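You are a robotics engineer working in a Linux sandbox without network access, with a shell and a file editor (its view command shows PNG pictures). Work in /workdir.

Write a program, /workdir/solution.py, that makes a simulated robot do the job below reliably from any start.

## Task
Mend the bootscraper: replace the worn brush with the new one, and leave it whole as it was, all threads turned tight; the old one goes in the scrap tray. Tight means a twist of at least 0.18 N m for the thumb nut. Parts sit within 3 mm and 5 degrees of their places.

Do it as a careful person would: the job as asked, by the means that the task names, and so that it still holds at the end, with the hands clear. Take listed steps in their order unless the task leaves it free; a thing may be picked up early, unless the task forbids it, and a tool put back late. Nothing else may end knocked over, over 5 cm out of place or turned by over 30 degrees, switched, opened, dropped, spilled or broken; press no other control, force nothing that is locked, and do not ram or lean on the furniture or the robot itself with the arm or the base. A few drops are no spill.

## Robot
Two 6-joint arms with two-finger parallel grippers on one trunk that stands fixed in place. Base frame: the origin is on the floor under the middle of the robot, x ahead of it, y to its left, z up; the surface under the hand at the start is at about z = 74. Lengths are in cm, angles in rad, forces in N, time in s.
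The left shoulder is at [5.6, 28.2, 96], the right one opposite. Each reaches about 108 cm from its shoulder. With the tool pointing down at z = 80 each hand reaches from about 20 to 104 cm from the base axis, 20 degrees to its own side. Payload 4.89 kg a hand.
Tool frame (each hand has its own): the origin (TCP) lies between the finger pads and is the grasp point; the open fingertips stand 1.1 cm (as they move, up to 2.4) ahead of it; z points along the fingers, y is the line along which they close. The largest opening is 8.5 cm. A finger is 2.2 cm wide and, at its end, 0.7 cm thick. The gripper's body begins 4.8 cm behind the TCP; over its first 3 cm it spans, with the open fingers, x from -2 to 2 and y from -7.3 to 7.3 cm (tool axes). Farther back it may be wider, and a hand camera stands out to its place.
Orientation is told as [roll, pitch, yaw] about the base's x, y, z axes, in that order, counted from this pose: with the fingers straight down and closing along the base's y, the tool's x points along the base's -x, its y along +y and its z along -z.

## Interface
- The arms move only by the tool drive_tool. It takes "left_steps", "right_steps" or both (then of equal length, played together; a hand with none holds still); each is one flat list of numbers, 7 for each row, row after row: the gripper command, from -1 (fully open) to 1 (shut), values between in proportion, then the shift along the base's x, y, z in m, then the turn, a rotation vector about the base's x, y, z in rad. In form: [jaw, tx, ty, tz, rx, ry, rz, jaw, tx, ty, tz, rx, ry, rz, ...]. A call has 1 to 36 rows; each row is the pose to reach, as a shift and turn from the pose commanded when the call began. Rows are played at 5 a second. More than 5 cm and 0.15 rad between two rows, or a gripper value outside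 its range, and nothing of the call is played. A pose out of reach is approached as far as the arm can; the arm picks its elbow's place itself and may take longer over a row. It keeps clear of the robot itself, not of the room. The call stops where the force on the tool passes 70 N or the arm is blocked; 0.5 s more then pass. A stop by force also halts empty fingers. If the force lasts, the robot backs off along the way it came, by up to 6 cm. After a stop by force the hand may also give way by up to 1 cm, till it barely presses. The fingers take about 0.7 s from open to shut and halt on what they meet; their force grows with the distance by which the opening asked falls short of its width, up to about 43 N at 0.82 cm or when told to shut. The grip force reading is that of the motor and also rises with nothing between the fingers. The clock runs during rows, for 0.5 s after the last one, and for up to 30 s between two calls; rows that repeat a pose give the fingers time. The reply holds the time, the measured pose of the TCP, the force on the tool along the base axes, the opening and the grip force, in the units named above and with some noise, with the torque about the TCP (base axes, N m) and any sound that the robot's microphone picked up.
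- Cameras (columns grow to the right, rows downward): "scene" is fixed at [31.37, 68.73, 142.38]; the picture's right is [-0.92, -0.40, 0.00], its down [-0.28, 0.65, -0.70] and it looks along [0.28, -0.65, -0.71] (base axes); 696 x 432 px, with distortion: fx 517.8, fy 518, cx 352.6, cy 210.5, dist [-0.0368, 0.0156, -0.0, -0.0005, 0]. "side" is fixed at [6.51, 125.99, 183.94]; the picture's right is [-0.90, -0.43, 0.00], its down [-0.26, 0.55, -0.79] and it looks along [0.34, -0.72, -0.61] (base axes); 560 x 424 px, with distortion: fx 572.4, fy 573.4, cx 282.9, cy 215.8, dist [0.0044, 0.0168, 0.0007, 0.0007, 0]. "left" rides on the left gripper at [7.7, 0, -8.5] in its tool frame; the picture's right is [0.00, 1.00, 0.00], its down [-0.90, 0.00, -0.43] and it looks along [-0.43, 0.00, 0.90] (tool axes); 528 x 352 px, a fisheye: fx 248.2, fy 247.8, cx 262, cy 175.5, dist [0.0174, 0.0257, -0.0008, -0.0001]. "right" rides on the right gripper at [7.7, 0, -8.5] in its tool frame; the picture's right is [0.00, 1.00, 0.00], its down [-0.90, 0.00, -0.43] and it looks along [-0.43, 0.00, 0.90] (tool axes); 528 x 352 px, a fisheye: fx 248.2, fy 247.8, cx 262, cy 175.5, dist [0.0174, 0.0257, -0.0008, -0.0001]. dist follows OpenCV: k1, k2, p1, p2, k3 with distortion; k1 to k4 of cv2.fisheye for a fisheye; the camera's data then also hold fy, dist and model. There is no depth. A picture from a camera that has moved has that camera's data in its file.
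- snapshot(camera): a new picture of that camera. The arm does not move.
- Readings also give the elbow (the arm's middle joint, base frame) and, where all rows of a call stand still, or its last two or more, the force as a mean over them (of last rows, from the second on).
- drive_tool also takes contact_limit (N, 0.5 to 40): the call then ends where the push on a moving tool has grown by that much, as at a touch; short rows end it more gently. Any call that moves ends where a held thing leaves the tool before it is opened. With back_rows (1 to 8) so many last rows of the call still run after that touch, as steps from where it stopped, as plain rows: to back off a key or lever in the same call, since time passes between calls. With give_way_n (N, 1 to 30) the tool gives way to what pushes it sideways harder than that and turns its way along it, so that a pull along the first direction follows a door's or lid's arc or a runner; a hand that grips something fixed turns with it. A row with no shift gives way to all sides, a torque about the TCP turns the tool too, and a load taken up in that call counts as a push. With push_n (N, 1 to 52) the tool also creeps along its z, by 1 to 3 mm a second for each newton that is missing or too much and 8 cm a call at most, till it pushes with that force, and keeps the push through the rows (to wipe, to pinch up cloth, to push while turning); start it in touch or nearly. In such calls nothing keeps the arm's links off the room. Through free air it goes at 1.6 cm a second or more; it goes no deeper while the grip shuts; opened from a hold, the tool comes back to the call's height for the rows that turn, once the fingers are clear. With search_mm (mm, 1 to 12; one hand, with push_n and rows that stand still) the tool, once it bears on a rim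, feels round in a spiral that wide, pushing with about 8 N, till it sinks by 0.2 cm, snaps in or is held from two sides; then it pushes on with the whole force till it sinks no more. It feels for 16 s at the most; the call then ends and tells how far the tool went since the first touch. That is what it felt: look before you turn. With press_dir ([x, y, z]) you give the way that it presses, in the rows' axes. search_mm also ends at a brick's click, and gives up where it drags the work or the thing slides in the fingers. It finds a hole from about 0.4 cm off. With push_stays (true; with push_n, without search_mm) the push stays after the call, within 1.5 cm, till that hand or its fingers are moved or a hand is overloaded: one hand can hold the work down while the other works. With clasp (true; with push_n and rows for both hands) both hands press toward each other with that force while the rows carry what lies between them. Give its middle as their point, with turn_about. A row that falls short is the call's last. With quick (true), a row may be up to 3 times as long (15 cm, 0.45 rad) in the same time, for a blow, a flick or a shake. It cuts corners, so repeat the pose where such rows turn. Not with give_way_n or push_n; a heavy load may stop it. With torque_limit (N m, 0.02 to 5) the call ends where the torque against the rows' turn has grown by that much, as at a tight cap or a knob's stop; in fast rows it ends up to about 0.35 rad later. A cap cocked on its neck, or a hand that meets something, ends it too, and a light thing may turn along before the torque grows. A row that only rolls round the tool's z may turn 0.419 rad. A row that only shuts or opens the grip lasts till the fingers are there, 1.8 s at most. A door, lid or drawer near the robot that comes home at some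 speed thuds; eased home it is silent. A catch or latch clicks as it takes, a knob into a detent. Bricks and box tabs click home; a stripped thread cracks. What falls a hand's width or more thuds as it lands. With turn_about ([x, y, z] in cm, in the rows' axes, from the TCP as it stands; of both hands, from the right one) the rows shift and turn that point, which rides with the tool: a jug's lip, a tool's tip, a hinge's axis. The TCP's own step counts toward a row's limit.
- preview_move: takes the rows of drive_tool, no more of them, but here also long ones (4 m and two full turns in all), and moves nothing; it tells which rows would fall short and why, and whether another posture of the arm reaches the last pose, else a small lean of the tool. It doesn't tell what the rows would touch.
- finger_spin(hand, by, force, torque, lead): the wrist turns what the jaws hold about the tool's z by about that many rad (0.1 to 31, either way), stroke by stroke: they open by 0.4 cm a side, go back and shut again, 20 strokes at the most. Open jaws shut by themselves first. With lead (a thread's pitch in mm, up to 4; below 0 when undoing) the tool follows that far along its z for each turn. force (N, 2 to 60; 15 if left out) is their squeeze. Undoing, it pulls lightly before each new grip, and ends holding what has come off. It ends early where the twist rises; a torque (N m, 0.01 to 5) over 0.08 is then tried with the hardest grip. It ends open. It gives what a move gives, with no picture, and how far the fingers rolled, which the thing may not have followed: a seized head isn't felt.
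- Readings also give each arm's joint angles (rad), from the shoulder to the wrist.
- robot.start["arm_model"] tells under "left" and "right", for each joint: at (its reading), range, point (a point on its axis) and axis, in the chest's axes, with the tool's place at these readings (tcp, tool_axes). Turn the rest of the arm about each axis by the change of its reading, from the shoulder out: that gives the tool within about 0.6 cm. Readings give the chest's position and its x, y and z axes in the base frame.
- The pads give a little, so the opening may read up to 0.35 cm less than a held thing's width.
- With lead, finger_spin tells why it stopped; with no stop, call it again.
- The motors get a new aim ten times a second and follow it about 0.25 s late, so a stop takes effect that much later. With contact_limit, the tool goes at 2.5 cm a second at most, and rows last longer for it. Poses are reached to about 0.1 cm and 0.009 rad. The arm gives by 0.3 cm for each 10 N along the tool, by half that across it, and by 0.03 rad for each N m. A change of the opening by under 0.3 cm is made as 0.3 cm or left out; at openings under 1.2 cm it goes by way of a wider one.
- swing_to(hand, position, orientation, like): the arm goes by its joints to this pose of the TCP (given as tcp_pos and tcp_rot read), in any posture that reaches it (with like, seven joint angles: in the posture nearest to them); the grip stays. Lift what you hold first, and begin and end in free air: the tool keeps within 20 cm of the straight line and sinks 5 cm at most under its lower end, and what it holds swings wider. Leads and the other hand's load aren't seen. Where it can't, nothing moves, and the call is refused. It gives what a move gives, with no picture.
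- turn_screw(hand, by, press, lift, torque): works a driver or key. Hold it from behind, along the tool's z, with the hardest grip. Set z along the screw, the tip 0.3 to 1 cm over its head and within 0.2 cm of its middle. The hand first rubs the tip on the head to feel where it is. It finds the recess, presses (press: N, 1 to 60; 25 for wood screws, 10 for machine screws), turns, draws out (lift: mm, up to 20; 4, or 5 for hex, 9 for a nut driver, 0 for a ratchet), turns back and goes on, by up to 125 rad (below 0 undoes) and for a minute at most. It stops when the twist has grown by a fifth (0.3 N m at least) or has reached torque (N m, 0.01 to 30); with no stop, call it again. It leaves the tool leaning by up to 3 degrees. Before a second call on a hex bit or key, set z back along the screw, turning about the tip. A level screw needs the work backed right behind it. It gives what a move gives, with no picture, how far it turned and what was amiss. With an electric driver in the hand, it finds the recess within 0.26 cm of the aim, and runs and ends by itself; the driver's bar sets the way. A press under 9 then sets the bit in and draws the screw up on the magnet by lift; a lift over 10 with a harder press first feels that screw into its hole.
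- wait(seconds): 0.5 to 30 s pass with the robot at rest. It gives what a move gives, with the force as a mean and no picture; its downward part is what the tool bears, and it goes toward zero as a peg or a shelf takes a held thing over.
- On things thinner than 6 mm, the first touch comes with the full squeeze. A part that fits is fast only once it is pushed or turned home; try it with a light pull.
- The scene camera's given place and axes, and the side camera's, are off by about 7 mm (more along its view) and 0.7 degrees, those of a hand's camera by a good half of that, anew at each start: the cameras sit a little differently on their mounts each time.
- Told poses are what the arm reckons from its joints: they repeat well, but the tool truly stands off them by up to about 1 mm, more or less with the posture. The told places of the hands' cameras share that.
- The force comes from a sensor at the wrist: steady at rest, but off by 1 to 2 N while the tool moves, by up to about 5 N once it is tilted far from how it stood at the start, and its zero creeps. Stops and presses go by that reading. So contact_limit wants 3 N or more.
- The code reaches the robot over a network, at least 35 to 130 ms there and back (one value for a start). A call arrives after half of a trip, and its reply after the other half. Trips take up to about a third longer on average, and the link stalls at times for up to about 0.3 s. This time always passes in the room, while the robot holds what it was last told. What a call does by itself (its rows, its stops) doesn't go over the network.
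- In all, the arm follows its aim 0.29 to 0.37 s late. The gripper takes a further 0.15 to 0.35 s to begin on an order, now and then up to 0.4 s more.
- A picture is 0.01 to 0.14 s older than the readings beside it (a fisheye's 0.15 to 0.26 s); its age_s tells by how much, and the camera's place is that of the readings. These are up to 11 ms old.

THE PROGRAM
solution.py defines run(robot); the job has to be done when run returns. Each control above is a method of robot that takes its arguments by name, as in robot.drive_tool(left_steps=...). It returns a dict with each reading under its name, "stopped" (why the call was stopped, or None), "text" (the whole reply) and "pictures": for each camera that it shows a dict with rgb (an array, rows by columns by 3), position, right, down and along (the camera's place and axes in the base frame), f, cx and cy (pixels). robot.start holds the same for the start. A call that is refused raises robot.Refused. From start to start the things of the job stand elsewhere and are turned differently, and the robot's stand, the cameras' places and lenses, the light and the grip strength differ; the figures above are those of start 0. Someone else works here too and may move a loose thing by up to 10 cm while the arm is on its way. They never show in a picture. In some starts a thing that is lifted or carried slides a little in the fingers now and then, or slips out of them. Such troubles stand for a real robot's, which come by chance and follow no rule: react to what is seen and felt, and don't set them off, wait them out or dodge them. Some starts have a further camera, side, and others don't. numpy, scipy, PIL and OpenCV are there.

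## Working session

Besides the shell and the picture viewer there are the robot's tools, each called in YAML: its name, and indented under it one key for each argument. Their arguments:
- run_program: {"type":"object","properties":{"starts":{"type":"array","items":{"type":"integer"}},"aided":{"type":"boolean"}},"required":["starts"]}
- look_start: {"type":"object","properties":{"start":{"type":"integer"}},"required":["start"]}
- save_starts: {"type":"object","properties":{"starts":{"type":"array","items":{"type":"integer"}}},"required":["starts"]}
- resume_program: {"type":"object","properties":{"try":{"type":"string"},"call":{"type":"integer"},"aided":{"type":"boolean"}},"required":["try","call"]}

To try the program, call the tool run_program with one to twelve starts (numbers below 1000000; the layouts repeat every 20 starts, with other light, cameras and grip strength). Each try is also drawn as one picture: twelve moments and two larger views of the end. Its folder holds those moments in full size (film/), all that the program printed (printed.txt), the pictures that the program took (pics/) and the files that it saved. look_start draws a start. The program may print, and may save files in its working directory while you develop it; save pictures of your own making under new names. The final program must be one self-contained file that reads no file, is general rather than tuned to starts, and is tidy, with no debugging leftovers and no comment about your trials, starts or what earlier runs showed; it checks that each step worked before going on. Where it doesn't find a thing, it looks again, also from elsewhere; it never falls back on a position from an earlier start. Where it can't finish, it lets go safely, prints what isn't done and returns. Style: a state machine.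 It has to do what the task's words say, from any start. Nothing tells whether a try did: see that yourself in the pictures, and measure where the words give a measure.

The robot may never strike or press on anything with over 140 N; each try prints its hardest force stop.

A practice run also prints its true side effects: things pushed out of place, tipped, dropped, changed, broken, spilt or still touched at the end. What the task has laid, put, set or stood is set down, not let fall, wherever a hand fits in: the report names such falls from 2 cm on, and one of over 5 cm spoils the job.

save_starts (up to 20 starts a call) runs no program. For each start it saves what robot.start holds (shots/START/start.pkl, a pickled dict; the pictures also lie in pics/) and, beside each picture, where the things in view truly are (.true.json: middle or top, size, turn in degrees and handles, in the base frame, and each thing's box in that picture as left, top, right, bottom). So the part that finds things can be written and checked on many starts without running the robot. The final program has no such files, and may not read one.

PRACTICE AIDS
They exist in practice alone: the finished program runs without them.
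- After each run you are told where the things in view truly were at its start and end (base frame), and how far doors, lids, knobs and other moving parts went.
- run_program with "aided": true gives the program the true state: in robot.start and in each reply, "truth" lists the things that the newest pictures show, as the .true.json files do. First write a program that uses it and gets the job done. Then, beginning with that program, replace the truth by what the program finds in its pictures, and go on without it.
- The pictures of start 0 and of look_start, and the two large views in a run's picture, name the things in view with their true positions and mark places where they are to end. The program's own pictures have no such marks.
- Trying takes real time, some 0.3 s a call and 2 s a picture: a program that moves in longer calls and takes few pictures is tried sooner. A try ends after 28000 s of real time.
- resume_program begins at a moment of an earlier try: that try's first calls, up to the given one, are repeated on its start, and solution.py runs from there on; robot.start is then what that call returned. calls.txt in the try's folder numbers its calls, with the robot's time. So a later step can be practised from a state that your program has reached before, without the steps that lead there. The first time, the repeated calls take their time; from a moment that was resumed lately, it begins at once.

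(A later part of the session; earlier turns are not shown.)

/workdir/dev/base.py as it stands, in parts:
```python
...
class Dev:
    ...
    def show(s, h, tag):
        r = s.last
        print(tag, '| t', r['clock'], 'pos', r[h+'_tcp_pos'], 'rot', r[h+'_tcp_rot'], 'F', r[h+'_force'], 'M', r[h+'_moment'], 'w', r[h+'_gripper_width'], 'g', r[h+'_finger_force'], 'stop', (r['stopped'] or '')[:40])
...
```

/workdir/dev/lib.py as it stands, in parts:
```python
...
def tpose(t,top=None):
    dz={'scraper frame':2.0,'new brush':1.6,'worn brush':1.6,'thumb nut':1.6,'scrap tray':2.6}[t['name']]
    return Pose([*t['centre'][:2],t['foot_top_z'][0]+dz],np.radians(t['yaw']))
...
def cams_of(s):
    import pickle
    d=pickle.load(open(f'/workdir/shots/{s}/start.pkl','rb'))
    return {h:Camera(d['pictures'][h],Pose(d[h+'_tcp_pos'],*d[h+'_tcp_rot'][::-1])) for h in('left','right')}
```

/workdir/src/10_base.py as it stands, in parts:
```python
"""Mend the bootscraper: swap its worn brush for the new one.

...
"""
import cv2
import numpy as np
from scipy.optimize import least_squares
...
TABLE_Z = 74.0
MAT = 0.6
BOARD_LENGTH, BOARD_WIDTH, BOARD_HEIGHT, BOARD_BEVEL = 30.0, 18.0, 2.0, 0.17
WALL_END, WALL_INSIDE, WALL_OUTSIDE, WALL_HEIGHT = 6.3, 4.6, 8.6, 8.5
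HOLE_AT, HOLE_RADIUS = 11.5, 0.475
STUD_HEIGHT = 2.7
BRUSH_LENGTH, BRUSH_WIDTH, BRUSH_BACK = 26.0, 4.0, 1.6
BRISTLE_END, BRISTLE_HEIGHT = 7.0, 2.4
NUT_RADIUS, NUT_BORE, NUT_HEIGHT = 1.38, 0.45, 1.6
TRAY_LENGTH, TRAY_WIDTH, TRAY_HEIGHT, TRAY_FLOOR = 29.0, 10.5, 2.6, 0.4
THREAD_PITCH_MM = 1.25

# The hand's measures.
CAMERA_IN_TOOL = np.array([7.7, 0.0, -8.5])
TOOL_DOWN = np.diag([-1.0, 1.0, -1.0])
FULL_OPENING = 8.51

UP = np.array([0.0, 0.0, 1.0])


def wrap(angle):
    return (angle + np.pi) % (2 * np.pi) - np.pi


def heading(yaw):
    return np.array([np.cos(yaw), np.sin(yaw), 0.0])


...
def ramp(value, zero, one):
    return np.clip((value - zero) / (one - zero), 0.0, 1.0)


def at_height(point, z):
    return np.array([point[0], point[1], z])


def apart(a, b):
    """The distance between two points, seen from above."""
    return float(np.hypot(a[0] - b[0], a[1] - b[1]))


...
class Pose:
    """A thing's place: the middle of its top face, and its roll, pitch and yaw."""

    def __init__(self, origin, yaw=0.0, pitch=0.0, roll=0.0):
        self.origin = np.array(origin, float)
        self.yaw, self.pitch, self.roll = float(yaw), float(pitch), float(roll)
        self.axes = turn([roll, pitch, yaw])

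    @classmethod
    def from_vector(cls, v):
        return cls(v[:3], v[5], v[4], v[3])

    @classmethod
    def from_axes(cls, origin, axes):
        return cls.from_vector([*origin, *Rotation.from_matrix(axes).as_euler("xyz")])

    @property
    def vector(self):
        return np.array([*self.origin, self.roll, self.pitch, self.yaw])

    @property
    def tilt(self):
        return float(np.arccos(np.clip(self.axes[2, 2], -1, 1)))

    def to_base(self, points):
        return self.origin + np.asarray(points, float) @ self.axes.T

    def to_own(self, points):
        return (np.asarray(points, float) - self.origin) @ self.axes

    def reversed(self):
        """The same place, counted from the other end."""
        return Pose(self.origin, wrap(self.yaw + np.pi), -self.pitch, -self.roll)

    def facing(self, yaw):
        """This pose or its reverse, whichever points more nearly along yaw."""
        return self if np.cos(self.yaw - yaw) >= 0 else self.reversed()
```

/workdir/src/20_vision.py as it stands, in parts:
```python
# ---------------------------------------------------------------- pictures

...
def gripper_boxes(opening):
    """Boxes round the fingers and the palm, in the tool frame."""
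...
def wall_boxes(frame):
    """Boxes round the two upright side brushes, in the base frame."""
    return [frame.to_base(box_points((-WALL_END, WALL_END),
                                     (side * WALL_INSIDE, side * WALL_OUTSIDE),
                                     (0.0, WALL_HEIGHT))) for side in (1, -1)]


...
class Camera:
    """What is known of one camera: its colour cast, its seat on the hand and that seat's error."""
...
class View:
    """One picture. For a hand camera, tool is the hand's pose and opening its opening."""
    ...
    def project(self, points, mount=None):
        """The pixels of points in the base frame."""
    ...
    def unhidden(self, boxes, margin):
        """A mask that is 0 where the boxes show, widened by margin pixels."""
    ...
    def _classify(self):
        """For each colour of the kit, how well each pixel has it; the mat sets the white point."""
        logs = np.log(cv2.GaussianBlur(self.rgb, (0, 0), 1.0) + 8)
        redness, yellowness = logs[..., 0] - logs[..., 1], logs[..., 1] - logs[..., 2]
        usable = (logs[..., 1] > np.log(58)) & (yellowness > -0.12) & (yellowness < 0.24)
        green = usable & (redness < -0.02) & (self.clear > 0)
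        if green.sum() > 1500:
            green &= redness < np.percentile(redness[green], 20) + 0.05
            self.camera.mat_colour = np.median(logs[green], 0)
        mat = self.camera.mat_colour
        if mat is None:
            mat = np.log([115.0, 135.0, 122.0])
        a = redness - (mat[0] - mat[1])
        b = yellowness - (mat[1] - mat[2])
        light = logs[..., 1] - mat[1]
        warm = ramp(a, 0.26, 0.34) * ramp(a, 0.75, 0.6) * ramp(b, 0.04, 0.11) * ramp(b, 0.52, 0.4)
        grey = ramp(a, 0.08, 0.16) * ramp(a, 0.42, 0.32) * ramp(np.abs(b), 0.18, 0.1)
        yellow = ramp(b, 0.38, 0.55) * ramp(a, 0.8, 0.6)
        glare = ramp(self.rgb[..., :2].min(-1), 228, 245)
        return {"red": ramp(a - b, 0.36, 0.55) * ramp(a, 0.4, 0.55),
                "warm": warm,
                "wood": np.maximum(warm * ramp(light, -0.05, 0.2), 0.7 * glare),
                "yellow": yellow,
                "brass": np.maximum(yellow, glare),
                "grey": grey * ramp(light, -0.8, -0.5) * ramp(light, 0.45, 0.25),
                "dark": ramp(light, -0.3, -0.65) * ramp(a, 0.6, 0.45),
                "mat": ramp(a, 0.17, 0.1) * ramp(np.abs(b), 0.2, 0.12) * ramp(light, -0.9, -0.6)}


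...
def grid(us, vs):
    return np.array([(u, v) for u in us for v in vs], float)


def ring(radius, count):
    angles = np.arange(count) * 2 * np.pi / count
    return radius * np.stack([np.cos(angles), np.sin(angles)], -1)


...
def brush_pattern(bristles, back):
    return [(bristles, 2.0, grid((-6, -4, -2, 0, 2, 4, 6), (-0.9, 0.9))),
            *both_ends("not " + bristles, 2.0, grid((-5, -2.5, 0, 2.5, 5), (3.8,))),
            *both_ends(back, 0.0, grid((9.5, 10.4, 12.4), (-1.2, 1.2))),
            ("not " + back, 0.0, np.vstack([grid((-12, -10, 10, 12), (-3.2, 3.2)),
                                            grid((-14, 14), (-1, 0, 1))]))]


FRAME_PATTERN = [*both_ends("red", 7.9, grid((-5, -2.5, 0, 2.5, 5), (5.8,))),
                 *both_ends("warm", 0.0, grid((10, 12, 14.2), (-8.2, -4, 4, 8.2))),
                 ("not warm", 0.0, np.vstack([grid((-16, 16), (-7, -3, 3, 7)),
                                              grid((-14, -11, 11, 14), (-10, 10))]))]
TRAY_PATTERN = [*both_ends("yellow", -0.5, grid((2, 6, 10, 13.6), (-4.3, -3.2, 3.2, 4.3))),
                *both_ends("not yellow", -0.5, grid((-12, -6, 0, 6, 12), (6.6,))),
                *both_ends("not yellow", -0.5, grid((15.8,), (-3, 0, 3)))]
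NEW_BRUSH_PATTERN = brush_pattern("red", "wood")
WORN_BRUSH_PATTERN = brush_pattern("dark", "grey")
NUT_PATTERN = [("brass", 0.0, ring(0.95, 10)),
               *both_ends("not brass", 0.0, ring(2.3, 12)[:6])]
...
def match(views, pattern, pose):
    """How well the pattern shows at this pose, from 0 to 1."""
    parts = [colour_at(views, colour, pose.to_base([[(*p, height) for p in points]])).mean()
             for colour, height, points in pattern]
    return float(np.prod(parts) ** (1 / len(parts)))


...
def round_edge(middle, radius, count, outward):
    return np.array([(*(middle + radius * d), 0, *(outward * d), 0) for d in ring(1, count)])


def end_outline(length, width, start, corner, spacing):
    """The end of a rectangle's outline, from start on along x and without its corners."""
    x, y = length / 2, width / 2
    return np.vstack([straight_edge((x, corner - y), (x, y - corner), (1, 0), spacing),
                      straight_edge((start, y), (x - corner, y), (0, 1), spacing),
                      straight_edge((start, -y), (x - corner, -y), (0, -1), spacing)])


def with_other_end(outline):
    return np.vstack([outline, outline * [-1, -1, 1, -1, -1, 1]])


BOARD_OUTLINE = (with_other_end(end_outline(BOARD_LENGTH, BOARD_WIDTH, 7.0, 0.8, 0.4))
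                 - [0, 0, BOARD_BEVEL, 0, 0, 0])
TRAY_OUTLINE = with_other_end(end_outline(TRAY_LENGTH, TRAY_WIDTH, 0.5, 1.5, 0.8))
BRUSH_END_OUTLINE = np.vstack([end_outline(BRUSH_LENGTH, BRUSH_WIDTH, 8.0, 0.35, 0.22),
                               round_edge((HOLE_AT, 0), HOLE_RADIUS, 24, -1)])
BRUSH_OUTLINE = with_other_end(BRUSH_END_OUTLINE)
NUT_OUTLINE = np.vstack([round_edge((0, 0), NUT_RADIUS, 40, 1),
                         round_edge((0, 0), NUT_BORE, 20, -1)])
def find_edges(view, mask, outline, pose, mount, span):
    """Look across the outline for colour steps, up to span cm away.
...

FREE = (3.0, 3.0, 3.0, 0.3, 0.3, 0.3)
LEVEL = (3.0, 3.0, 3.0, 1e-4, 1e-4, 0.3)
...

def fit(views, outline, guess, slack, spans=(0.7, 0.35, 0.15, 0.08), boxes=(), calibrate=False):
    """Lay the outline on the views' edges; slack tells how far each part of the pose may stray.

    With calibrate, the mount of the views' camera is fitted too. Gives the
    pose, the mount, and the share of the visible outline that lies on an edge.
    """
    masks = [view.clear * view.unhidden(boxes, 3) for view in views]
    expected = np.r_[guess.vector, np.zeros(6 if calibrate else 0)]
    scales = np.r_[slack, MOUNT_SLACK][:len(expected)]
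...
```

View /workdir/v/a.png

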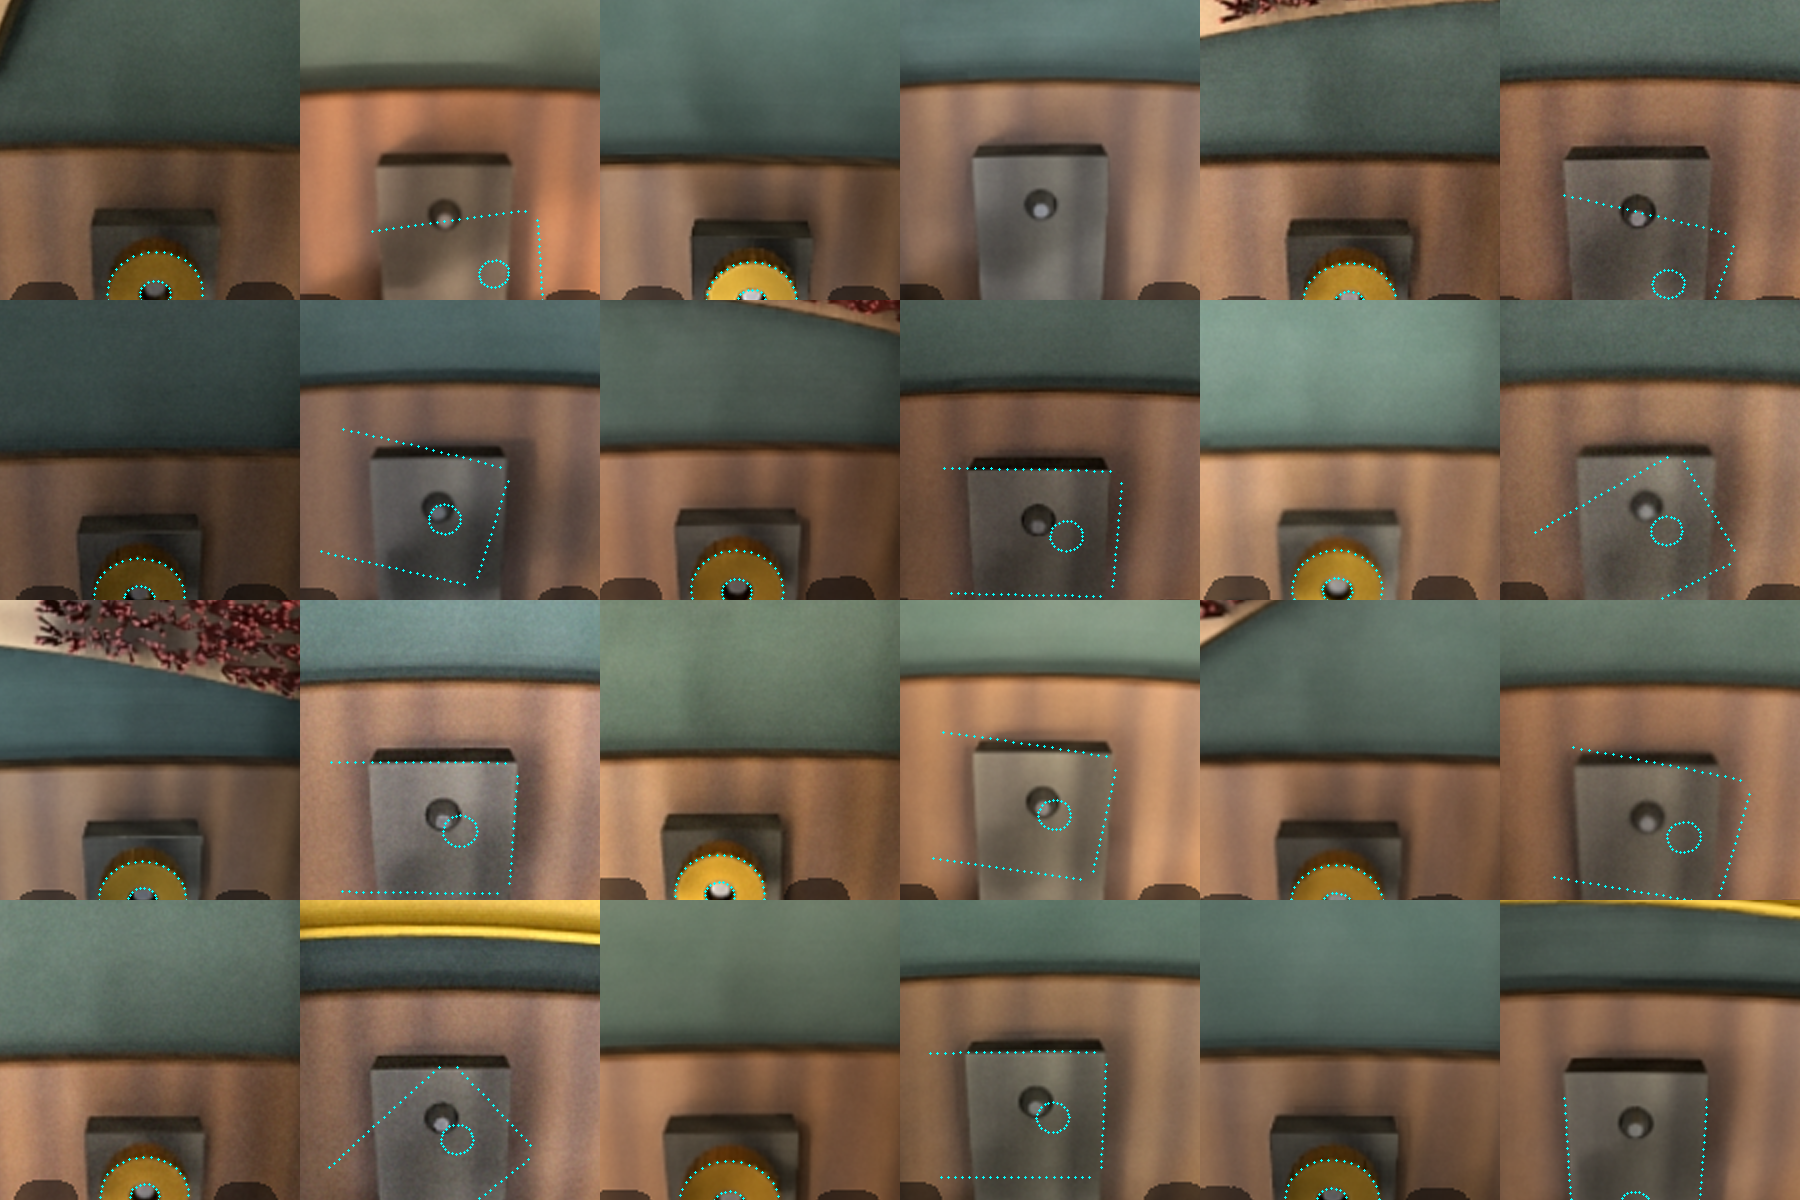

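```bash
cd /workdir && python3 - <<'EOF'
s=open('src/10_base.py').read()
s=s.replace('''import cv2
import numpy''','''from collections import Counter, namedtuple

import cv2
import numpy''')
s=s.replace('''CAMERA_IN_TOOL = np.array([7.7, 0.0, -8.5])
''','')
s=s.replace('''FULL_OPENING = 8.51
''','''FULL_OPENING = 8.51
WRIST_ABOVE, WRIST_BEHIND, WRIST_ASIDE = 24.2, 10.0, 13.3
ARM_STRETCH, WRIST_RANGE = 80.8, 2.9
''')
s=s.replace("# The hand's measures.","# The robot's measures.")
s=s.replace('''    """A thing's place: the middle of its top face, and its roll, pitch and yaw."""
''','''    """A place and an orientation: of a hand, its TCP; of a thing, the middle of its top face."""
''')
s=s.replace('''    def to_base(self, points):''','''    @property
    def inverse(self):
        return Pose.from_axes(self.to_own([0, 0, 0]), self.axes.T)

    def __matmul__(self, inner):
        """The pose that inner describes in this pose's own frame."""
        return Pose.from_axes(self.to_base(inner.origin), self.axes @ inner.axes)

    def raised(self, height):
        return Pose(self.origin + height * UP, self.yaw, self.pitch, self.roll)

    def levelled(self, z=None):
        return Pose(self.origin if z is None else at_height(self.origin, z), self.yaw)

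    def to_base(self, points):''')
s+='''

def path_through(poses, step, turn_step=0.12):
    """The poses after the first, with as many between them as such steps need."""
    path = []
    for start, end in zip(poses, poses[1:]):
        change = end.vector - start.vector
        count = int(max(np.linalg.norm(change[:3]) / step, np.linalg.norm(change[3:]) / turn_step)) + 1
        path += [Pose.from_vector(start.vector + change * (k + 1) / count) for k in range(count)]
    return path
'''
open('src/10_base.py','w').write(s)

s=open('src/20_vision.py').read()
s=s.replace('''"grey": grey * ramp(light, -0.8, -0.5) * ramp(light, 0.45, 0.25),
                "dark": ramp(light, -0.3, -0.65) * ramp(a, 0.6, 0.45),
                "mat": ramp(a, 0.17, 0.1) * ramp(np.abs(b), 0.2, 0.12) * ramp(light, -0.9, -0.6)}''','''"grey": grey * ramp(light, -1.1, -0.8) * ramp(light, 0.45, 0.25),
                "dark": grey * ramp(light, 0.05, -0.35)}''')
s=s.replace("grid((-5, -2.5, 0, 2.5, 5), (3.8,))","grid((-5, -2.5, 0, 2.5, 5), (3.4,))")
i=s.index('BRUSH_END_OUTLINE ='); j=s.index('NUT_OUTLINE =')
s=s[:i]+'''BRUSH_OUTLINE = with_other_end(np.vstack([end_outline(BRUSH_LENGTH, BRUSH_WIDTH, 8.0, 0.35, 0.22),
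                                          round_edge((HOLE_AT, 0), HOLE_RADIUS, 24, -1)]))
NEAR_END_OUTLINE = BRUSH_OUTLINE[BRUSH_OUTLINE[:, 0] < 0] + [HOLE_AT, 0, 0, 0, 0, 0]
'''+s[j:]
i=s.index('FREE = (3.0')
s=s[:i]+'''# How far a fit may stray from its guess: along and about the thing's own axes.
FREE = (3.0, 3.0, 3.0, 0.1, 0.3, 0.3)
FLAT = (3.0, 3.0, 1e-3, 1e-4, 1e-4, 0.3)
MOUNT_SLACK = (0.4, 0.4, 0.4, 0.008, 0.008, 0.008)

Fit = namedtuple("Fit", "share pose mount")


def fit(views, outline, guess, slack, spans=(0.7, 0.35, 0.15, 0.08), boxes=(), calibrate=False):
    """Lay the outline on the views' edges; with calibrate, fit their camera's mount too.

    The fit's share tells how much of the visible outline lies on an edge.
    """
    masks = [view.clear * view.unhidden(boxes, 3) for view in views]
    scales = np.r_[slack, MOUNT_SLACK if calibrate else ()]
    state = np.zeros(len(scales))

    def unpack(x):
        return guess @ Pose.from_vector(x), x[6:] if calibrate else None

    def misses(x):
        pose, mount = unpack(x)
        return np.concatenate([
            np.sum((view.project(pose.to_base(points), mount) - pixels) * across, axis=1)
            for view, (points, pixels, across, _, _) in zip(views, edges)])

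    def costs(x):
        miss = misses(x)
        softened = np.sign(miss) * softness * np.sqrt(np.log1p((miss / softness) ** 2))
        return np.r_[softened * weights / 0.5, x / scales]

    for span in spans:
        edges = [find_edges(view, mask, outline, *unpack(state), span)
                 for view, mask in zip(views, masks)]
        weights = np.concatenate([e[3] for e in edges])
        if len(weights) < 12:
            return Fit(0.0, guess, None)
        softness = max(0.5, 4 * span)
        state = least_squares(costs, state, x_scale=scales, max_nfev=12).x
    return Fit(float(np.sum(np.abs(misses(state)) < 1.0) / sum(e[4] for e in edges)), *unpack(state))


def best_fit(view, outline, guesses, slack, **options):
    """The best of the fits that begin at these guesses; an earlier one wins a close contest."""
    best = None
    for guess in guesses:
        found = fit([view], outline, guess, slack, **options)
        if best is None or found.share > best.share + 0.03:
            best = found
        if best.share > 0.93:
            break
    return best
'''
open('src/20_vision.py','w').write(s)
EOF
cat > src/30_arm.py <<'EOF'
# ---------------------------------------------------------------- the arms

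TRAVEL_Z = 89.5     # empty fingers pass over the side brushes
LOOK_Z = 99.0       # a whole brush is in the picture
HIGH_Z = 106.0      # over all that stands on the table


class Setback(Exception):
    """A step didn't work."""


class Arm:
    """One arm with its gripper and camera.

    Its aim is the pose last commanded, from which each call counts its rows.
    Its load is the width of what it holds, or None.
    """

    def __init__(self, robot, name):
        self.robot, self.name, self.readings = robot, name, robot.start
        self.shoulder = np.add(robot.start["chest position"], robot.start["arm_model"][name]["point"][0])
        self.side = np.sign(self.shoulder[1])
        self.jaw, self.load, self.aim = -1.0, None, self.pose
        self.camera = Camera(robot.start["pictures"][name], self.pose)

    def read(self, reading):
        return np.array(self.readings[f"{self.name}_{reading}"], float)

    @property
    def pose(self):
        return self.unwound(Pose.from_vector([*self.read("tcp_pos"), *self.read("tcp_rot")]))

    @property
    def opening(self):
        return float(self.read("gripper_width"))

    # What the arm can reach

    def bearing(self, point):
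        """The hand's yaw at this point with the wrist in the middle of its range."""
        x, y = (point - self.shoulder)[:2]
        return np.arctan2(y, x) + self.side * np.arcsin(min(1.0, WRIST_ASIDE / np.hypot(x, y)))

    def unwound(self, pose):
        """The pose with its yaw counted as the wrist has to turn to it."""
        bearing = self.bearing(pose.origin)
        return Pose(pose.origin, bearing + wrap(pose.yaw - bearing), pose.pitch, pose.roll)

    def nearest_reachable(self, pose, spare=0.0):
        rise = pose.origin[2] + WRIST_ABOVE - self.shoulder[2]
        ahead = WRIST_BEHIND + np.sqrt(max((ARM_STRETCH - spare) ** 2 - rise ** 2, 0.0))
        share = min(1.0, np.hypot(ahead, WRIST_ASIDE) / apart(pose.origin, self.shoulder))
        origin = at_height(self.shoulder + share * (pose.origin - self.shoulder), pose.origin[2])
        bearing = self.bearing(origin)
        yaw = bearing + np.clip(wrap(pose.yaw - bearing), -WRIST_RANGE, WRIST_RANGE)
        return Pose(origin, yaw, pose.pitch, pose.roll)

    def reaches(self, pose):
        return np.allclose(self.nearest_reachable(pose).vector, self.unwound(pose).vector)

    # Moving

    def take_readings(self, reply, aim=None):
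        """Keep a reply's readings; without an aim that still holds, the pose stands in for it."""
        self.readings = reply
        self.aim = aim if aim is not None and not reply["stopped"] else self.pose
        if self.load is not None and self.opening < self.load - 0.7:
            self.load = None
            raise Setback(f"the {self.name} hand lost what it held")
        return reply["stopped"]

    def drive(self, poses, **options):
        """Play one row for each pose. Gives why the call was stopped, or None."""
        steps = []
        for pose in poses:
            rotation = Rotation.from_matrix(pose.axes @ self.aim.axes.T).as_rotvec()
            steps += [self.jaw, *(pose.origin - self.aim.origin) / 100, *rotation]
        reply = self.robot.drive_tool(**{f"{self.name}_steps": [float(s) for s in steps]}, **options)
        return self.take_readings(reply, poses[-1])

    def feel_way(self, *poses, step, limit=None):
        """Go straight through the poses; tells whether something stopped the hand on the way."""
        path = path_through([self.aim, *map(self.unwound, poses)], step)
        path.append(path[-1])
        options = {} if limit is None else {"contact_limit": limit}
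        for rows in np.array_split(np.array(path), len(path) // 24 + 1):
            if self.drive(list(rows), **options):
                return True
            if np.linalg.norm(self.pose.origin - self.aim.origin) > 1.0:
                self.aim = self.pose
                raise Setback(f"the {self.name} hand fell short")
        return False

    def move(self, *poses, step=4.0, limit=None):
        if self.feel_way(*poses, step=step, limit=limit):
            raise Setback(f"the {self.name} hand met something")

    def rise(self, z):
        if self.aim.origin[2] < z - 0.1:
            above = Pose(at_height(self.aim.origin, z), self.aim.yaw, self.aim.pitch, self.aim.roll)
            self.move(self.nearest_reachable(above), step=3.0)

    def travel(self, pose, opening):
        """Take the empty hand up, over and down to a pose, and set its opening on the way."""
        self.rise(TRAVEL_Z)
        self.jaw = max(-1.0, 1 - 2 * opening / FULL_OPENING)
        self.move(self.nearest_reachable(pose.levelled(max(pose.origin[2], TRAVEL_Z)), 1.0))
        if pose.origin[2] < TRAVEL_Z:
            self.move(pose, step=1.0, limit=6)

    def park(self):
        place = Pose([self.shoulder[0] + 44, self.shoulder[1], HIGH_Z])
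        if apart(self.aim.origin, place.origin) > 2:
            self.rise(LOOK_Z)
            self.move(place)

    def settle(self):
        """Let the hand come to rest, and learn from where it rests what its aim is."""
        aim = self.aim
        self.take_readings(self.robot.wait(seconds=0.5), aim)
        self.aim = Pose.from_vector(aim.vector + 0.3 * (self.pose.vector - aim.vector))

    def true_up(self, pose):
        """Reach a pose with an exact yaw. The wrist ignores small turns, so it swings out and back."""
        self.move(pose, step=1.0)
        for _ in range(4):
            if abs(wrap(self.pose.yaw - pose.yaw)) < 0.002:
                return
            self.drive([self.aim @ Pose([0, 0, 0], 0.028)])
            self.drive([self.unwound(pose)])
            self.settle()

    # Gripping and looking

    def open(self, opening):
        self.jaw, self.load = max(-1.0, 1 - 2 * opening / FULL_OPENING), None
        self.drive([self.aim] * 3)

    def grip(self, width):
        """Shut on a thing of this width."""
        self.jaw = 1.0
        self.drive([self.aim] * 3)
        if not -0.5 < self.opening - width < 0.4:
            self.open(width + 1.5)
            raise Setback(f"the {self.name} hand didn't get its grip")
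        self.load = self.opening

    def spin(self, **options):
        """Turn a nut with the fingers. Gives why they stopped."""
        self.load = None
        return self.take_readings(self.robot.finger_spin(hand=self.name, **options)) or ""

    def look(self):
        self.settle()
        picture = self.robot.snapshot(camera=self.name)["pictures"][self.name]
        return View(picture, self.camera, self.pose, self.opening)

    def look_at(self, pose, z=LOOK_Z):
        """A view from above along this pose's yaw."""
        self.travel(Pose(at_height(pose.origin - 4 * heading(pose.yaw), z), pose.yaw), FULL_OPENING)
        return self.look()
EOF
cat > src/40_task.py <<'EOF'
# ----------------------------------------------------------------- the job

BOARD_Z = TABLE_Z + MAT + BOARD_HEIGHT
CARRY_Z = BOARD_Z + STUD_HEIGHT + 1.0 + BRUSH_BACK      # a brush passes over the stud
OVER_WALLS_Z = BOARD_Z + WALL_HEIGHT + 2.0 + BRUSH_BACK
GATE_AT = WALL_END + BRUSH_LENGTH / 2 + 2.0             # from here a brush slides in between the walls

# Poses in the scraper's frame, whose x points to the stud.
SEAT = Pose([0, 0, BRUSH_BACK], np.pi)
NUT_SEAT = Pose([HOLE_AT, 0, BRUSH_BACK + NUT_HEIGHT], np.pi)
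NUT_RESTS = [Pose([12.3, side * 6.2, NUT_HEIGHT], np.pi) for side in (1, -1)]

# How things lie in the hand; a brush is held by one end and points away from the camera.
BRUSH_HOLD, BRUSH_OPENING = Pose([8.8, 0, -0.9]), 5.6
NUT_HOLD, NUT_OPENING = Pose([0, 0, -1.0]), 4.2
NEAR_HOLE = Pose([-HOLE_AT, 0, 0])
BRUSH_POINTS = np.array([(u, v, -BRUSH_BACK) for u in np.linspace(-13, 13, 27) for v in (-2, 2)])

TIGHT, TWIST = 0.18, 0.35                               # N m: asked for, and applied
VISITS_ALLOWED = 7


class Thing:
    """How a thing looks, and where it was last seen."""

    def __init__(self, name, pattern, outline, slack, z):
        self.name, self.pattern, self.outline, self.slack, self.z = name, pattern, outline, slack, z
        self.pose = None


class Job:
    """The state machine. Each state is a method that returns the next one.

    The states named look_at_... judge how far the work has come. They check
    the steps before them, and they are where it goes on after a setback.
    """

    def __init__(self, robot):
        self.robot = robot
        self.fitter, self.remover = Arm(robot, "right"), Arm(robot, "left")
        brush_z, nut_slack = TABLE_Z + MAT + BRUSH_BACK + 1.0, (3.0, 3.0, 3.0, 0.02, 0.02, 1e-4)
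        self.scraper = Thing("scraper", FRAME_PATTERN, BOARD_OUTLINE, FLAT, BOARD_Z)
        self.tray = Thing("tray", TRAY_PATTERN, TRAY_OUTLINE, FLAT, TABLE_Z + MAT + TRAY_HEIGHT)
        self.worn = Thing("worn brush", WORN_BRUSH_PATTERN, BRUSH_OUTLINE, FREE, brush_z)
        self.new = Thing("new brush", NEW_BRUSH_PATTERN, BRUSH_OUTLINE, FREE, brush_z)
        self.nut = Thing("nut", NUT_PATTERN, NUT_OUTLINE, nut_slack, BOARD_Z + NUT_HEIGHT)
        self.hold = None
        self.worn_set_down = False
        self.twist = 0.0
        self.to_do = ["the worn brush isn't in the tray", "the new brush isn't fitted",
                      "the nut isn't tightened on the new brush"]

    def run(self):
        state = checkpoint = self.survey
        visits = Counter()
        while state is not None and visits[state] < VISITS_ALLOWED:
            visits[state] += 1
            if state.__name__.startswith(("look_at", "calibrate")):
                checkpoint = state
            try:
                state = state()
            except (Setback, self.robot.Refused) as setback:
                print(f"{state.__name__}: {setback}")
                if self.fitter.load is None and self.remover.load is None:
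                    state = checkpoint
        self.withdraw()
        print("Not done: " + "; ".join(self.to_do) if self.to_do else
              f"Done. The nut holds a twist of {self.twist:.2f} N m.")

    def withdraw(self):
        """Set down what a hand still holds, and take both hands clear."""
        for arm in (self.fitter, self.remover):
            try:
                if arm.load is not None:
                    arm.feel_way(arm.aim.levelled(TABLE_Z + 2.0), step=0.25, limit=4)
                    arm.open(arm.load + 1.5)
                arm.park()
            except (Setback, self.robot.Refused) as setback:
                print(f"withdraw: {setback}")

    # States: getting to know the place

    def survey(self):
        start, middle = self.robot.start, np.array([65.0, 0.0, BOARD_Z])
        hands = [View(start["pictures"][arm.name], arm.camera,
                      Pose.from_vector([*start[arm.name + "_tcp_pos"], *start[arm.name + "_tcp_rot"]]),
                      FULL_OPENING) for arm in (self.fitter, self.remover)]
        scene = [View(start["pictures"]["scene"], Camera(start["pictures"]["scene"]))]
        self.scraper.pose, _ = max((search(views, FRAME_PATTERN, middle, 45, cell=0.5)
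                                    for views in (hands, scene)), key=lambda found: found[1])
        self.remover.park()
        view = self.find(self.fitter, self.scraper)
        ends = (self.frame, self.frame.reversed())
        shows_nut = [search([view], NUT_PATTERN, (end @ NUT_SEAT).origin, 1.5, [0], 0.15)[1] for end in ends]
        if max(shows_nut) < 0.7:
            raise Setback("the nut doesn't show on either end")
        self.scraper.pose = ends[int(np.argmax(shows_nut))]
        self.fitter, self.remover = sorted((self.fitter, self.remover),
                                           key=lambda arm: -arm.side * np.sin(self.frame.yaw))
        self.nut.pose, self.worn.pose = self.frame @ NUT_SEAT, self.frame @ SEAT
        return self.calibrate_fitter

    def calibrate_fitter(self):
        self.remover.park()
        self.calibrate(self.fitter)
        return self.look_at_nut_to_remove

    def calibrate_remover(self):
        self.fitter.park()
        self.calibrate(self.remover)
        return self.look_at_worn_brush

    # States: taking the nut off

    def look_at_nut_to_remove(self):
        self.track_frame(self.fitter, self.find(self.fitter, self.nut))
        u, v, _ = self.frame.to_own(self.nut.pose.origin)
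        if self.nut_on_stud():
            return self.unscrew_nut
        if abs(v) < 4.2 and abs(u) < BOARD_LENGTH / 2:
            self.grasp_nut()
            return self.lay_nut_aside
        return self.calibrate_remover

    def unscrew_nut(self):
        arm = self.fitter
        self.straddle_nut()
        for _ in range(4):
            if "come off" in arm.spin(by=-25.0, lead=-THREAD_PITCH_MM, force=25, torque=1.0):
                arm.grip(2 * NUT_RADIUS)
                self.hold = NUT_HOLD
                return self.lay_nut_aside
        raise Setback("the nut didn't come off")

    def lay_nut_aside(self):
        arm = self.fitter
        rest = min((self.frame @ rest for rest in NUT_RESTS), key=lambda p: apart(p.origin, arm.shoulder))
        self.carry_nut(rest)
        self.nut.pose = rest
        self.set_down(arm, rest, NUT_OPENING)
        return self.look_at_nut_to_remove

    # States: scrapping the worn brush

    def look_at_worn_brush(self):
        arm = self.remover
        self.find(arm, self.tray)
        view = self.find(arm, self.worn)
        if self.worn_set_down and self.in_tray(self.worn.pose):
            self.to_do.pop(0)
            return self.look_at_new_brush
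        self.track_frame(arm, view)
        self.worn_set_down = False
        self.grasp_brush(arm, self.worn)
        return self.scrap_worn_brush

    def scrap_worn_brush(self):
        arm = self.remover
        place = (self.tray.pose @ Pose([0, 0, TRAY_FLOOR - TRAY_HEIGHT + BRUSH_BACK])).facing(self.handy_yaw(arm))
        self.carry_brush(arm, self.worn, place)
        view = self.look_at_held_brush(arm, self.worn)
        self.track_tray(view)
        place = (self.tray.pose @ Pose([0, 0, TRAY_FLOOR - TRAY_HEIGHT + BRUSH_BACK])).facing(place.yaw)
        self.carry_brush(arm, self.worn, place)
        self.worn.pose = place
        self.set_down(arm, place, BRUSH_OPENING)
        self.worn_set_down = True
        return self.look_at_worn_brush

    # States: fitting the new brush

    def look_at_new_brush(self):
        arm = self.fitter
        self.remover.park()
        self.find(arm, self.scraper)
        self.track_frame(arm, arm.look_at(self.frame.reversed() @ Pose([1.7, 0, 0]), TRAVEL_Z + 2))
        self.find(arm, self.new)
        if self.is_seated(self.new.pose):
            self.to_do.pop(0)
            return self.look_at_nut_to_fit
        self.grasp_brush(arm, self.new)
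        return self.fit_new_brush

    def fit_new_brush(self):
        arm = self.fitter
        self.carry_brush(arm, self.new, self.frame @ SEAT)
        self.check_frame(self.look_at_held_brush(arm, self.new))
        self.new.pose = self.frame @ SEAT
        seat = self.thread_on_stud(arm)
        seat = self.lower_onto_pin(arm, seat)
        self.set_down(arm, seat, BRUSH_OPENING)
        return self.look_at_new_brush

    # States: putting the nut back

    def look_at_nut_to_fit(self):
        view = self.find(self.fitter, self.nut)
        self.track_frame(self.fitter, view)
        if not self.nut_on_stud():
            self.grasp_nut()
            return self.start_nut
        self.straddle_nut()
        return self.tighten_nut

    def start_nut(self):
        arm = self.fitter
        seat = self.frame @ NUT_SEAT
        self.carry_nut(seat)
        self.nut.pose = seat
        arm.feel_way(seat.raised(0.3) @ self.hold.inverse, step=0.15, limit=3)
        arm.drive([arm.aim] * 10, push_n=8, search_mm=3)
        arm.aim = arm.pose
        return self.tighten_nut

    def tighten_nut(self):
        arm = self.fitter
        for _ in range(4):
            if "torque asked" in arm.spin(by=25.0, lead=THREAD_PITCH_MM, force=20, torque=TWIST):
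                return self.check_nut
        raise Setback("the nut didn't come tight")

    def check_nut(self):
        arm = self.fitter
        self.straddle_nut()
        if abs((self.frame @ NUT_SEAT).to_own(self.nut.pose.origin)[2]) > 0.3:
            raise Setback("the nut isn't down on the brush")
        self.twist = self.try_twist(arm)
        if self.twist < 1.3 * TIGHT:
            raise Setback("the nut still turns")
        self.to_do.pop(0)
        return None

    # Finding things

    @property
    def frame(self):
        return self.scraper.pose

    def inward_yaw(self, arm):
        """The direction along the scraper from this hand's end to its middle."""
        return self.frame.reversed().yaw if arm is self.fitter else self.frame.yaw

    def handy_yaw(self, arm):
        """Midway between pointing away from the robot and pointing into the scraper."""
        return -arm.side * np.pi / 4

    def lookouts(self, arm, thing):
        """Where to look for a thing, and from what height: where it was, and then all over."""
        if thing.pose is None:
            beside = self.frame.origin - 27 * heading(self.inward_yaw(arm))
            yield Pose(beside, self.frame.yaw + np.pi / 2).facing(0), LOOK_Z
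        else:
            yield thing.pose.facing(self.handy_yaw(arm)), LOOK_Z
            yield Pose(thing.pose.origin, thing.pose.yaw + np.pi / 2).facing(0), HIGH_Z
        for x, y in ((55, 30), (75, 30), (75, 0), (55, 0), (55, -20)):
            yield Pose([x, arm.side * y, TABLE_Z]), HIGH_Z

    def find(self, arm, thing):
        """Measure a thing's pose. Gives the view that shows it."""
        options = dict(yaws=[self.inward_yaw(arm)], cell=0.2) if thing is self.nut else {}
        for lookout, z in self.lookouts(arm, thing):
            view = arm.look_at(lookout, z)
            if thing.pose is not None and self.measure(thing, view, [thing.pose], 0.85):
                return view
            pose, score = search([view], thing.pattern, at_height(lookout.origin, thing.z), 24, **options)
            if score < 0.55:
                continue
            if z != LOOK_Z or apart(pose.origin, lookout.origin) > 3 or abs(np.sin(pose.yaw - lookout.yaw)) > 0.3:
                view = arm.look_at(pose.facing(self.handy_yaw(arm)))
                pose, _ = search([view], thing.pattern, pose.origin, 8, **options)
            to_camera = (view.place() - pose.origin) / (view.place() - pose.origin)[2]
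            rises = (0,) if thing.slack is FLAT else (-1, 1, 2.5)
            guesses = [Pose(pose.origin + rise * to_camera + shift * heading(pose.yaw), pose.yaw)
                       for shift in (0, -0.8, 0.8) for rise in rises]
            if self.measure(thing, view, guesses, 0.6):
                return view
        raise Setback(f"the {thing.name} wasn't found")

    def measure(self, thing, view, guesses, share):
        """Fit a thing's outline, and keep the pose if enough of the outline and its colours show."""
        boxes = wall_boxes(guesses[0] if thing is self.scraper else self.frame)
        found = best_fit(view, thing.outline, guesses, thing.slack, boxes=boxes)
        if found.share < share or match([view], thing.pattern, found.pose) < 0.55:
            return False
        thing.pose = found.pose if thing.pose is None else found.pose.facing(thing.pose.yaw)
        return True

    def track_frame(self, arm, view):
        """Keep up with the scraper where the view shows it."""
        found = fit([view], BOARD_OUTLINE, self.frame, FLAT, boxes=wall_boxes(self.frame))
        if found.share > 0.7:
            self.scraper.pose = found.pose
        else:
            self.find(arm, self.scraper)

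    def check_frame(self, view):
        found = fit([view], BOARD_OUTLINE, self.frame, FLAT, boxes=wall_boxes(self.frame))

    def track_tray(self, view):
        found = fit([view], TRAY_OUTLINE, self.tray.pose, FLAT)

    def calibrate(self, arm):
        """Fit the camera's mount and the scraper's pose together, to views from all sides."""
        self.find(arm, self.scraper)
        inward = self.inward_yaw(arm)
        across = Pose(self.frame.origin, inward + np.pi / 2).facing(arm.bearing(self.frame.origin))
        low = TRAVEL_Z + 2
        views = [arm.look_at(Pose(self.frame.origin + 1.7 * heading(inward + np.pi), inward + np.pi), low),
                 arm.look_at(across @ Pose([6, 9, 0]), low),
                 arm.look_at(across @ Pose([6, 0, 0]), LOOK_Z + 4),
                 arm.look_at(across @ Pose([6, -9, 0]), low),
                 arm.look_at(Pose(self.frame.origin + 1.7 * heading(inward), inward), low)]
        boxes = wall_boxes(self.frame)
        found = fit(views, BOARD_OUTLINE, self.frame, FLAT, (1.2, 0.7, 0.35, 0.15, 0.08), boxes, True)
        if found.share < 0.85:
            raise Setback("the views of the scraper don't agree")
        self.scraper.pose, arm.camera.mount = found.pose, found.mount

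    # Judging where things are

    def nut_on_stud(self):
        offset = (self.frame @ NUT_SEAT).to_own(self.nut.pose.origin)
        return np.hypot(*offset[:2]) < 0.6 and offset[2] > -0.8

    def in_tray(self, brush):
        u, v, z = self.tray.pose.to_own(brush.to_base(BRUSH_POINTS)).T
        return np.abs(u).max() < TRAY_LENGTH / 2 and np.abs(v).max() < TRAY_WIDTH / 2 and z.max() < -1.0

    def is_seated(self, brush):
        holes, seat = np.array([[HOLE_AT, 0, 0], [-HOLE_AT, 0, 0]]), self.frame @ SEAT
        return np.abs(seat.to_own(brush.facing(seat.yaw).to_base(holes)) - holes).max() < 0.5

    def hits_scraper(self, points, margin, with_brush=False):
        """Whether any of the points lies in the scraper, or within the margin beside it."""
        u, v, z = self.frame.to_own(points).T
        u, v = np.abs(u) - margin, np.abs(v)
        board = (u < BOARD_LENGTH / 2) & (v < BOARD_WIDTH / 2 + margin) & (z < -0.3)
        walls = (u < WALL_END) & (v > WALL_INSIDE - margin) & (v < WALL_OUTSIDE + margin) & (z < WALL_HEIGHT)
        brush_top = np.where(u < BRISTLE_END, BRUSH_BACK + BRISTLE_HEIGHT, BRUSH_BACK - 0.3)
        brush = with_brush & (u < BRUSH_LENGTH / 2) & (v < BRUSH_WIDTH / 2 + margin) & (z < brush_top)
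        return bool(np.any(board | walls | brush))

    def first_free_grip(self, arm, tools, opening, with_brush=False):
        """The first of these poses that the hand reaches without touching the scraper."""
        hand = np.vstack(gripper_boxes(opening)) @ TOOL_DOWN
        for margin in (0.3, 0.0):
            for tool in tools:
                if arm.reaches(tool.raised(4)) and not self.hits_scraper(tool.to_base(hand), margin, with_brush):
                    return tool
        raise Setback("there is no room for a grip")

    # Handling the brushes

    def measure_near_end(self, view, brush, slack):
        """The pose of a brush whose near end is close before the camera."""
        end = brush @ NEAR_HOLE
        guesses = [end @ Pose([shift, 0, drop], 0, pitch)
                   for shift, drop, pitch in ((0, 0, 0), (0.7, 0, 0), (-0.7, 0, 0), (0, -0.7, 0), (0, 0.3, 0.2))]
        found = best_fit(view, NEAR_END_OUTLINE, guesses, slack, spans=(0.5, 0.25, 0.12, 0.06))
        if found.share < 0.55:
            raise Setback("the brush isn't where it should be")
        return found.pose @ NEAR_HOLE.inverse

    def grasp_brush(self, arm, brush):
        first = brush.pose.facing(self.handy_yaw(arm))
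        tool = self.first_free_grip(arm, [(end @ BRUSH_HOLD.inverse).levelled()
                                          for end in (first, first.reversed())], BRUSH_OPENING)
        arm.travel(tool.raised(4), BRUSH_OPENING)
        brush.pose = self.measure_near_end(arm.look(), first.facing(tool.yaw), (1.0, 1.0, 0.5, 0.02, 0.005, 0.005))
        tool = (brush.pose @ BRUSH_HOLD.inverse).levelled()
        arm.move(tool.raised(3), tool, step=0.4, limit=5)
        arm.grip(BRUSH_WIDTH)
        self.hold = arm.pose.inverse @ brush.pose

    def look_at_held_brush(self, arm, brush):
        """Measure how the brush lies in the hand; the flat pads keep it straight, but it may droop."""
        view = arm.look()
        hold = Pose([self.hold.origin[0], 0, self.hold.origin[2]], 0, self.hold.pitch)
        brush.pose = self.measure_near_end(view, view.tool @ hold, (1.0, 0.3, 0.5, 0.003, 0.1, 0.003))
        self.hold = view.tool.inverse @ brush.pose
        return view

    def carry_brush(self, arm, brush, goal):
        """Lift the held brush and bring it over the goal, low and between the walls if there is a way."""
        lowest = (arm.aim @ self.hold).to_base(BRUSH_POINTS)[:, 2].min()
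        if lowest < CARRY_Z - BRUSH_BACK - 0.5:
            arm.move(arm.aim.raised(CARRY_Z - BRUSH_BACK - lowest), step=0.5, limit=12)
            self.look_at_held_brush(arm, brush)
        start, goal = arm.unwound(arm.aim @ self.hold), arm.unwound(goal.levelled(CARRY_Z))
        inward = arm.unwound(Pose(at_height(self.frame.origin, CARRY_Z), self.inward_yaw(arm)))
        gate, wide = (inward.origin - distance * heading(inward.yaw) for distance in (GATE_AT, GATE_AT + 5))
        routes = ([], [Pose(gate, inward.yaw)],
                  [Pose(wide, start.yaw), Pose(gate, inward.yaw)], [Pose(gate, inward.yaw), Pose(wide, goal.yaw)],
                  [start.levelled(OVER_WALLS_Z), goal.levelled(OVER_WALLS_Z)])
        for route in routes:
            path = path_through([start, *route, goal], 1.0, 0.05)
            tools = [pose @ self.hold.inverse for pose in path]
            points = np.vstack([pose.to_base(BRUSH_POINTS) for pose in path])
            if all(map(arm.reaches, tools)) and not self.hits_scraper(points, 1.0):
                break
        try:
            arm.move(*tools, step=2.0, limit=8)
        finally:
            brush.pose = arm.pose @ self.hold

    def thread_on_stud(self, arm):
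        """Lower the held brush until the stud is in its hole. Gives the seat, as it was felt."""
        for nudge in np.vstack([[0, 0], ring(0.15, 6), ring(0.3, 8)]):
            seat = self.frame @ SEAT @ Pose([*nudge, 0])
            arm.true_up(seat.raised(STUD_HEIGHT + 0.5) @ self.hold.inverse)
            if not arm.feel_way(seat.raised(PIN_HEIGHT + 0.4) @ self.hold.inverse, step=0.15, limit=4):
                return seat
            arm.move(arm.aim.raised(1.0), step=0.5)
            self.look_at_held_brush(arm, self.new)
        raise Setback("the stud didn't go into the hole")

    def lower_onto_pin(self, arm, seat):
        """Swing the brush about the stud until its far end no longer bears on the pin."""
        for swing in (0, 0.01, -0.01, 0.02, -0.02):
            swung = seat @ NEAR_HOLE @ Pose([0, 0, 0], swing) @ NEAR_HOLE.inverse
            arm.true_up(swung.raised(PIN_HEIGHT + 0.4) @ self.hold.inverse)
            before = arm.read("moment")
            stopped = arm.feel_way(swung.raised(PIN_HEIGHT - 0.6) @ self.hold.inverse, step=0.15, limit=6)
            if not stopped and abs((arm.read("moment") - before) @ swung.axes[:, 1]) < 0.15:
                return swung
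            arm.move(arm.aim.raised(1.0), step=0.5)
            self.look_at_held_brush(arm, self.new)
        raise Setback("the pin didn't go into the hole")

    def set_down(self, arm, place, opening):
        """Lower the held thing to its place, and let go once it bears there."""
        tool = place @ self.hold.inverse
        if arm.aim.origin[2] > tool.origin[2] + 1.2:
            arm.move(tool.raised(1.0), step=0.4, limit=5)
        if not arm.feel_way(tool.raised(-0.9), step=0.12, limit=4):
            raise Setback("nothing bears the thing where it should")
        arm.open(opening)

    # Handling the nut

    def measure_nut(self, view, guess):
        pose, _ = search([view], NUT_PATTERN, guess.origin, 1.5, [guess.yaw], 0.1)
        found = best_fit(view, NUT_OUTLINE, [guess, pose, pose.raised(0.7), pose.raised(-0.7)],
                         self.nut.slack, spans=(0.35, 0.15, 0.06))
        if found.share < 0.6:
            raise Setback("the nut isn't where it should be")
        return found.pose

    def straddle_nut(self):
        """Put the open fingers round the nut."""
        arm = self.fitter
        turns = sorted(np.arange(-12, 12) * np.pi / 12, key=abs)
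        tools = [Pose(self.nut.pose.origin - NUT_HOLD.origin, self.inward_yaw(arm) + angle) for angle in turns]
        tool = self.first_free_grip(arm, tools, NUT_OPENING, with_brush=True)
        if apart(arm.aim.origin, tool.origin) < 1.5 and arm.aim.origin[2] < tool.origin[2] + 4:
            arm.open(NUT_OPENING)
            arm.move(arm.aim.raised(3), tool.raised(3))
        else:
            arm.travel(tool.raised(3), NUT_OPENING)
        self.nut.pose = self.measure_nut(arm.look(), self.nut.pose)
        tool = Pose(self.nut.pose.origin - NUT_HOLD.origin, tool.yaw)
        arm.move(tool.raised(2), tool, step=0.3, limit=5)

    def grasp_nut(self):
        self.straddle_nut()
        self.fitter.grip(2 * NUT_RADIUS)
        self.hold = NUT_HOLD

    def carry_nut(self, goal):
        """Bring the held nut over the goal, just higher than the stud."""
        arm, z = self.fitter, BOARD_Z + STUD_HEIGHT + 0.6 + NUT_HEIGHT - NUT_HOLD.origin[2]
        hand = np.vstack(gripper_boxes(2 * NUT_RADIUS)) @ TOOL_DOWN
        start, end = arm.aim.levelled(z), arm.unwound(goal.levelled(z))
        path = path_through([start, end], 1.0)
        if self.hits_scraper(np.vstack([pose.to_base(hand) for pose in path]), 0.3, with_brush=True):
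            path = [start.levelled(TRAVEL_Z), end.levelled(TRAVEL_Z), end]
        try:
            arm.move(start, step=0.5, limit=12)
            arm.move(*path, step=2.0, limit=8)
        finally:
            self.nut.pose = (arm.pose @ self.hold).levelled(self.nut.z)
        view = arm.look()
        self.hold = Pose((view.tool.inverse @ self.measure_nut(view, view.tool @ self.hold)).origin)
        arm.move(goal.levelled(z + NUT_HOLD.origin[2]) @ self.hold.inverse, step=0.5)

    def try_twist(self, arm):
        """Grip the nut and twist it on in small steps. Gives the twist that it bore."""
        arm.grip(2 * NUT_RADIUS)
        arm.settle()
        before, twist = arm.read("moment")[2], 0.0
        for _ in range(30):
            arm.drive([arm.aim @ Pose([0, 0, 0], -0.009)] * 2)
            twist = max(twist, abs(arm.read("moment")[2] - before))
            if twist > 0.8 * TWIST:
                break
        arm.open(NUT_OPENING)
        return twist


def run(robot):
    Job(robot).run()
EOF
sed -i 's/^STUD_HEIGHT = 2.7/STUD_HEIGHT, PIN_HEIGHT = 2.7, 1.4/' src/10_base.py
cat > dev/wrap.py <<'EOF'


# ---- dev tracing
import pickle as _pk, traceback as _tb, builtins as _bi, time as _time
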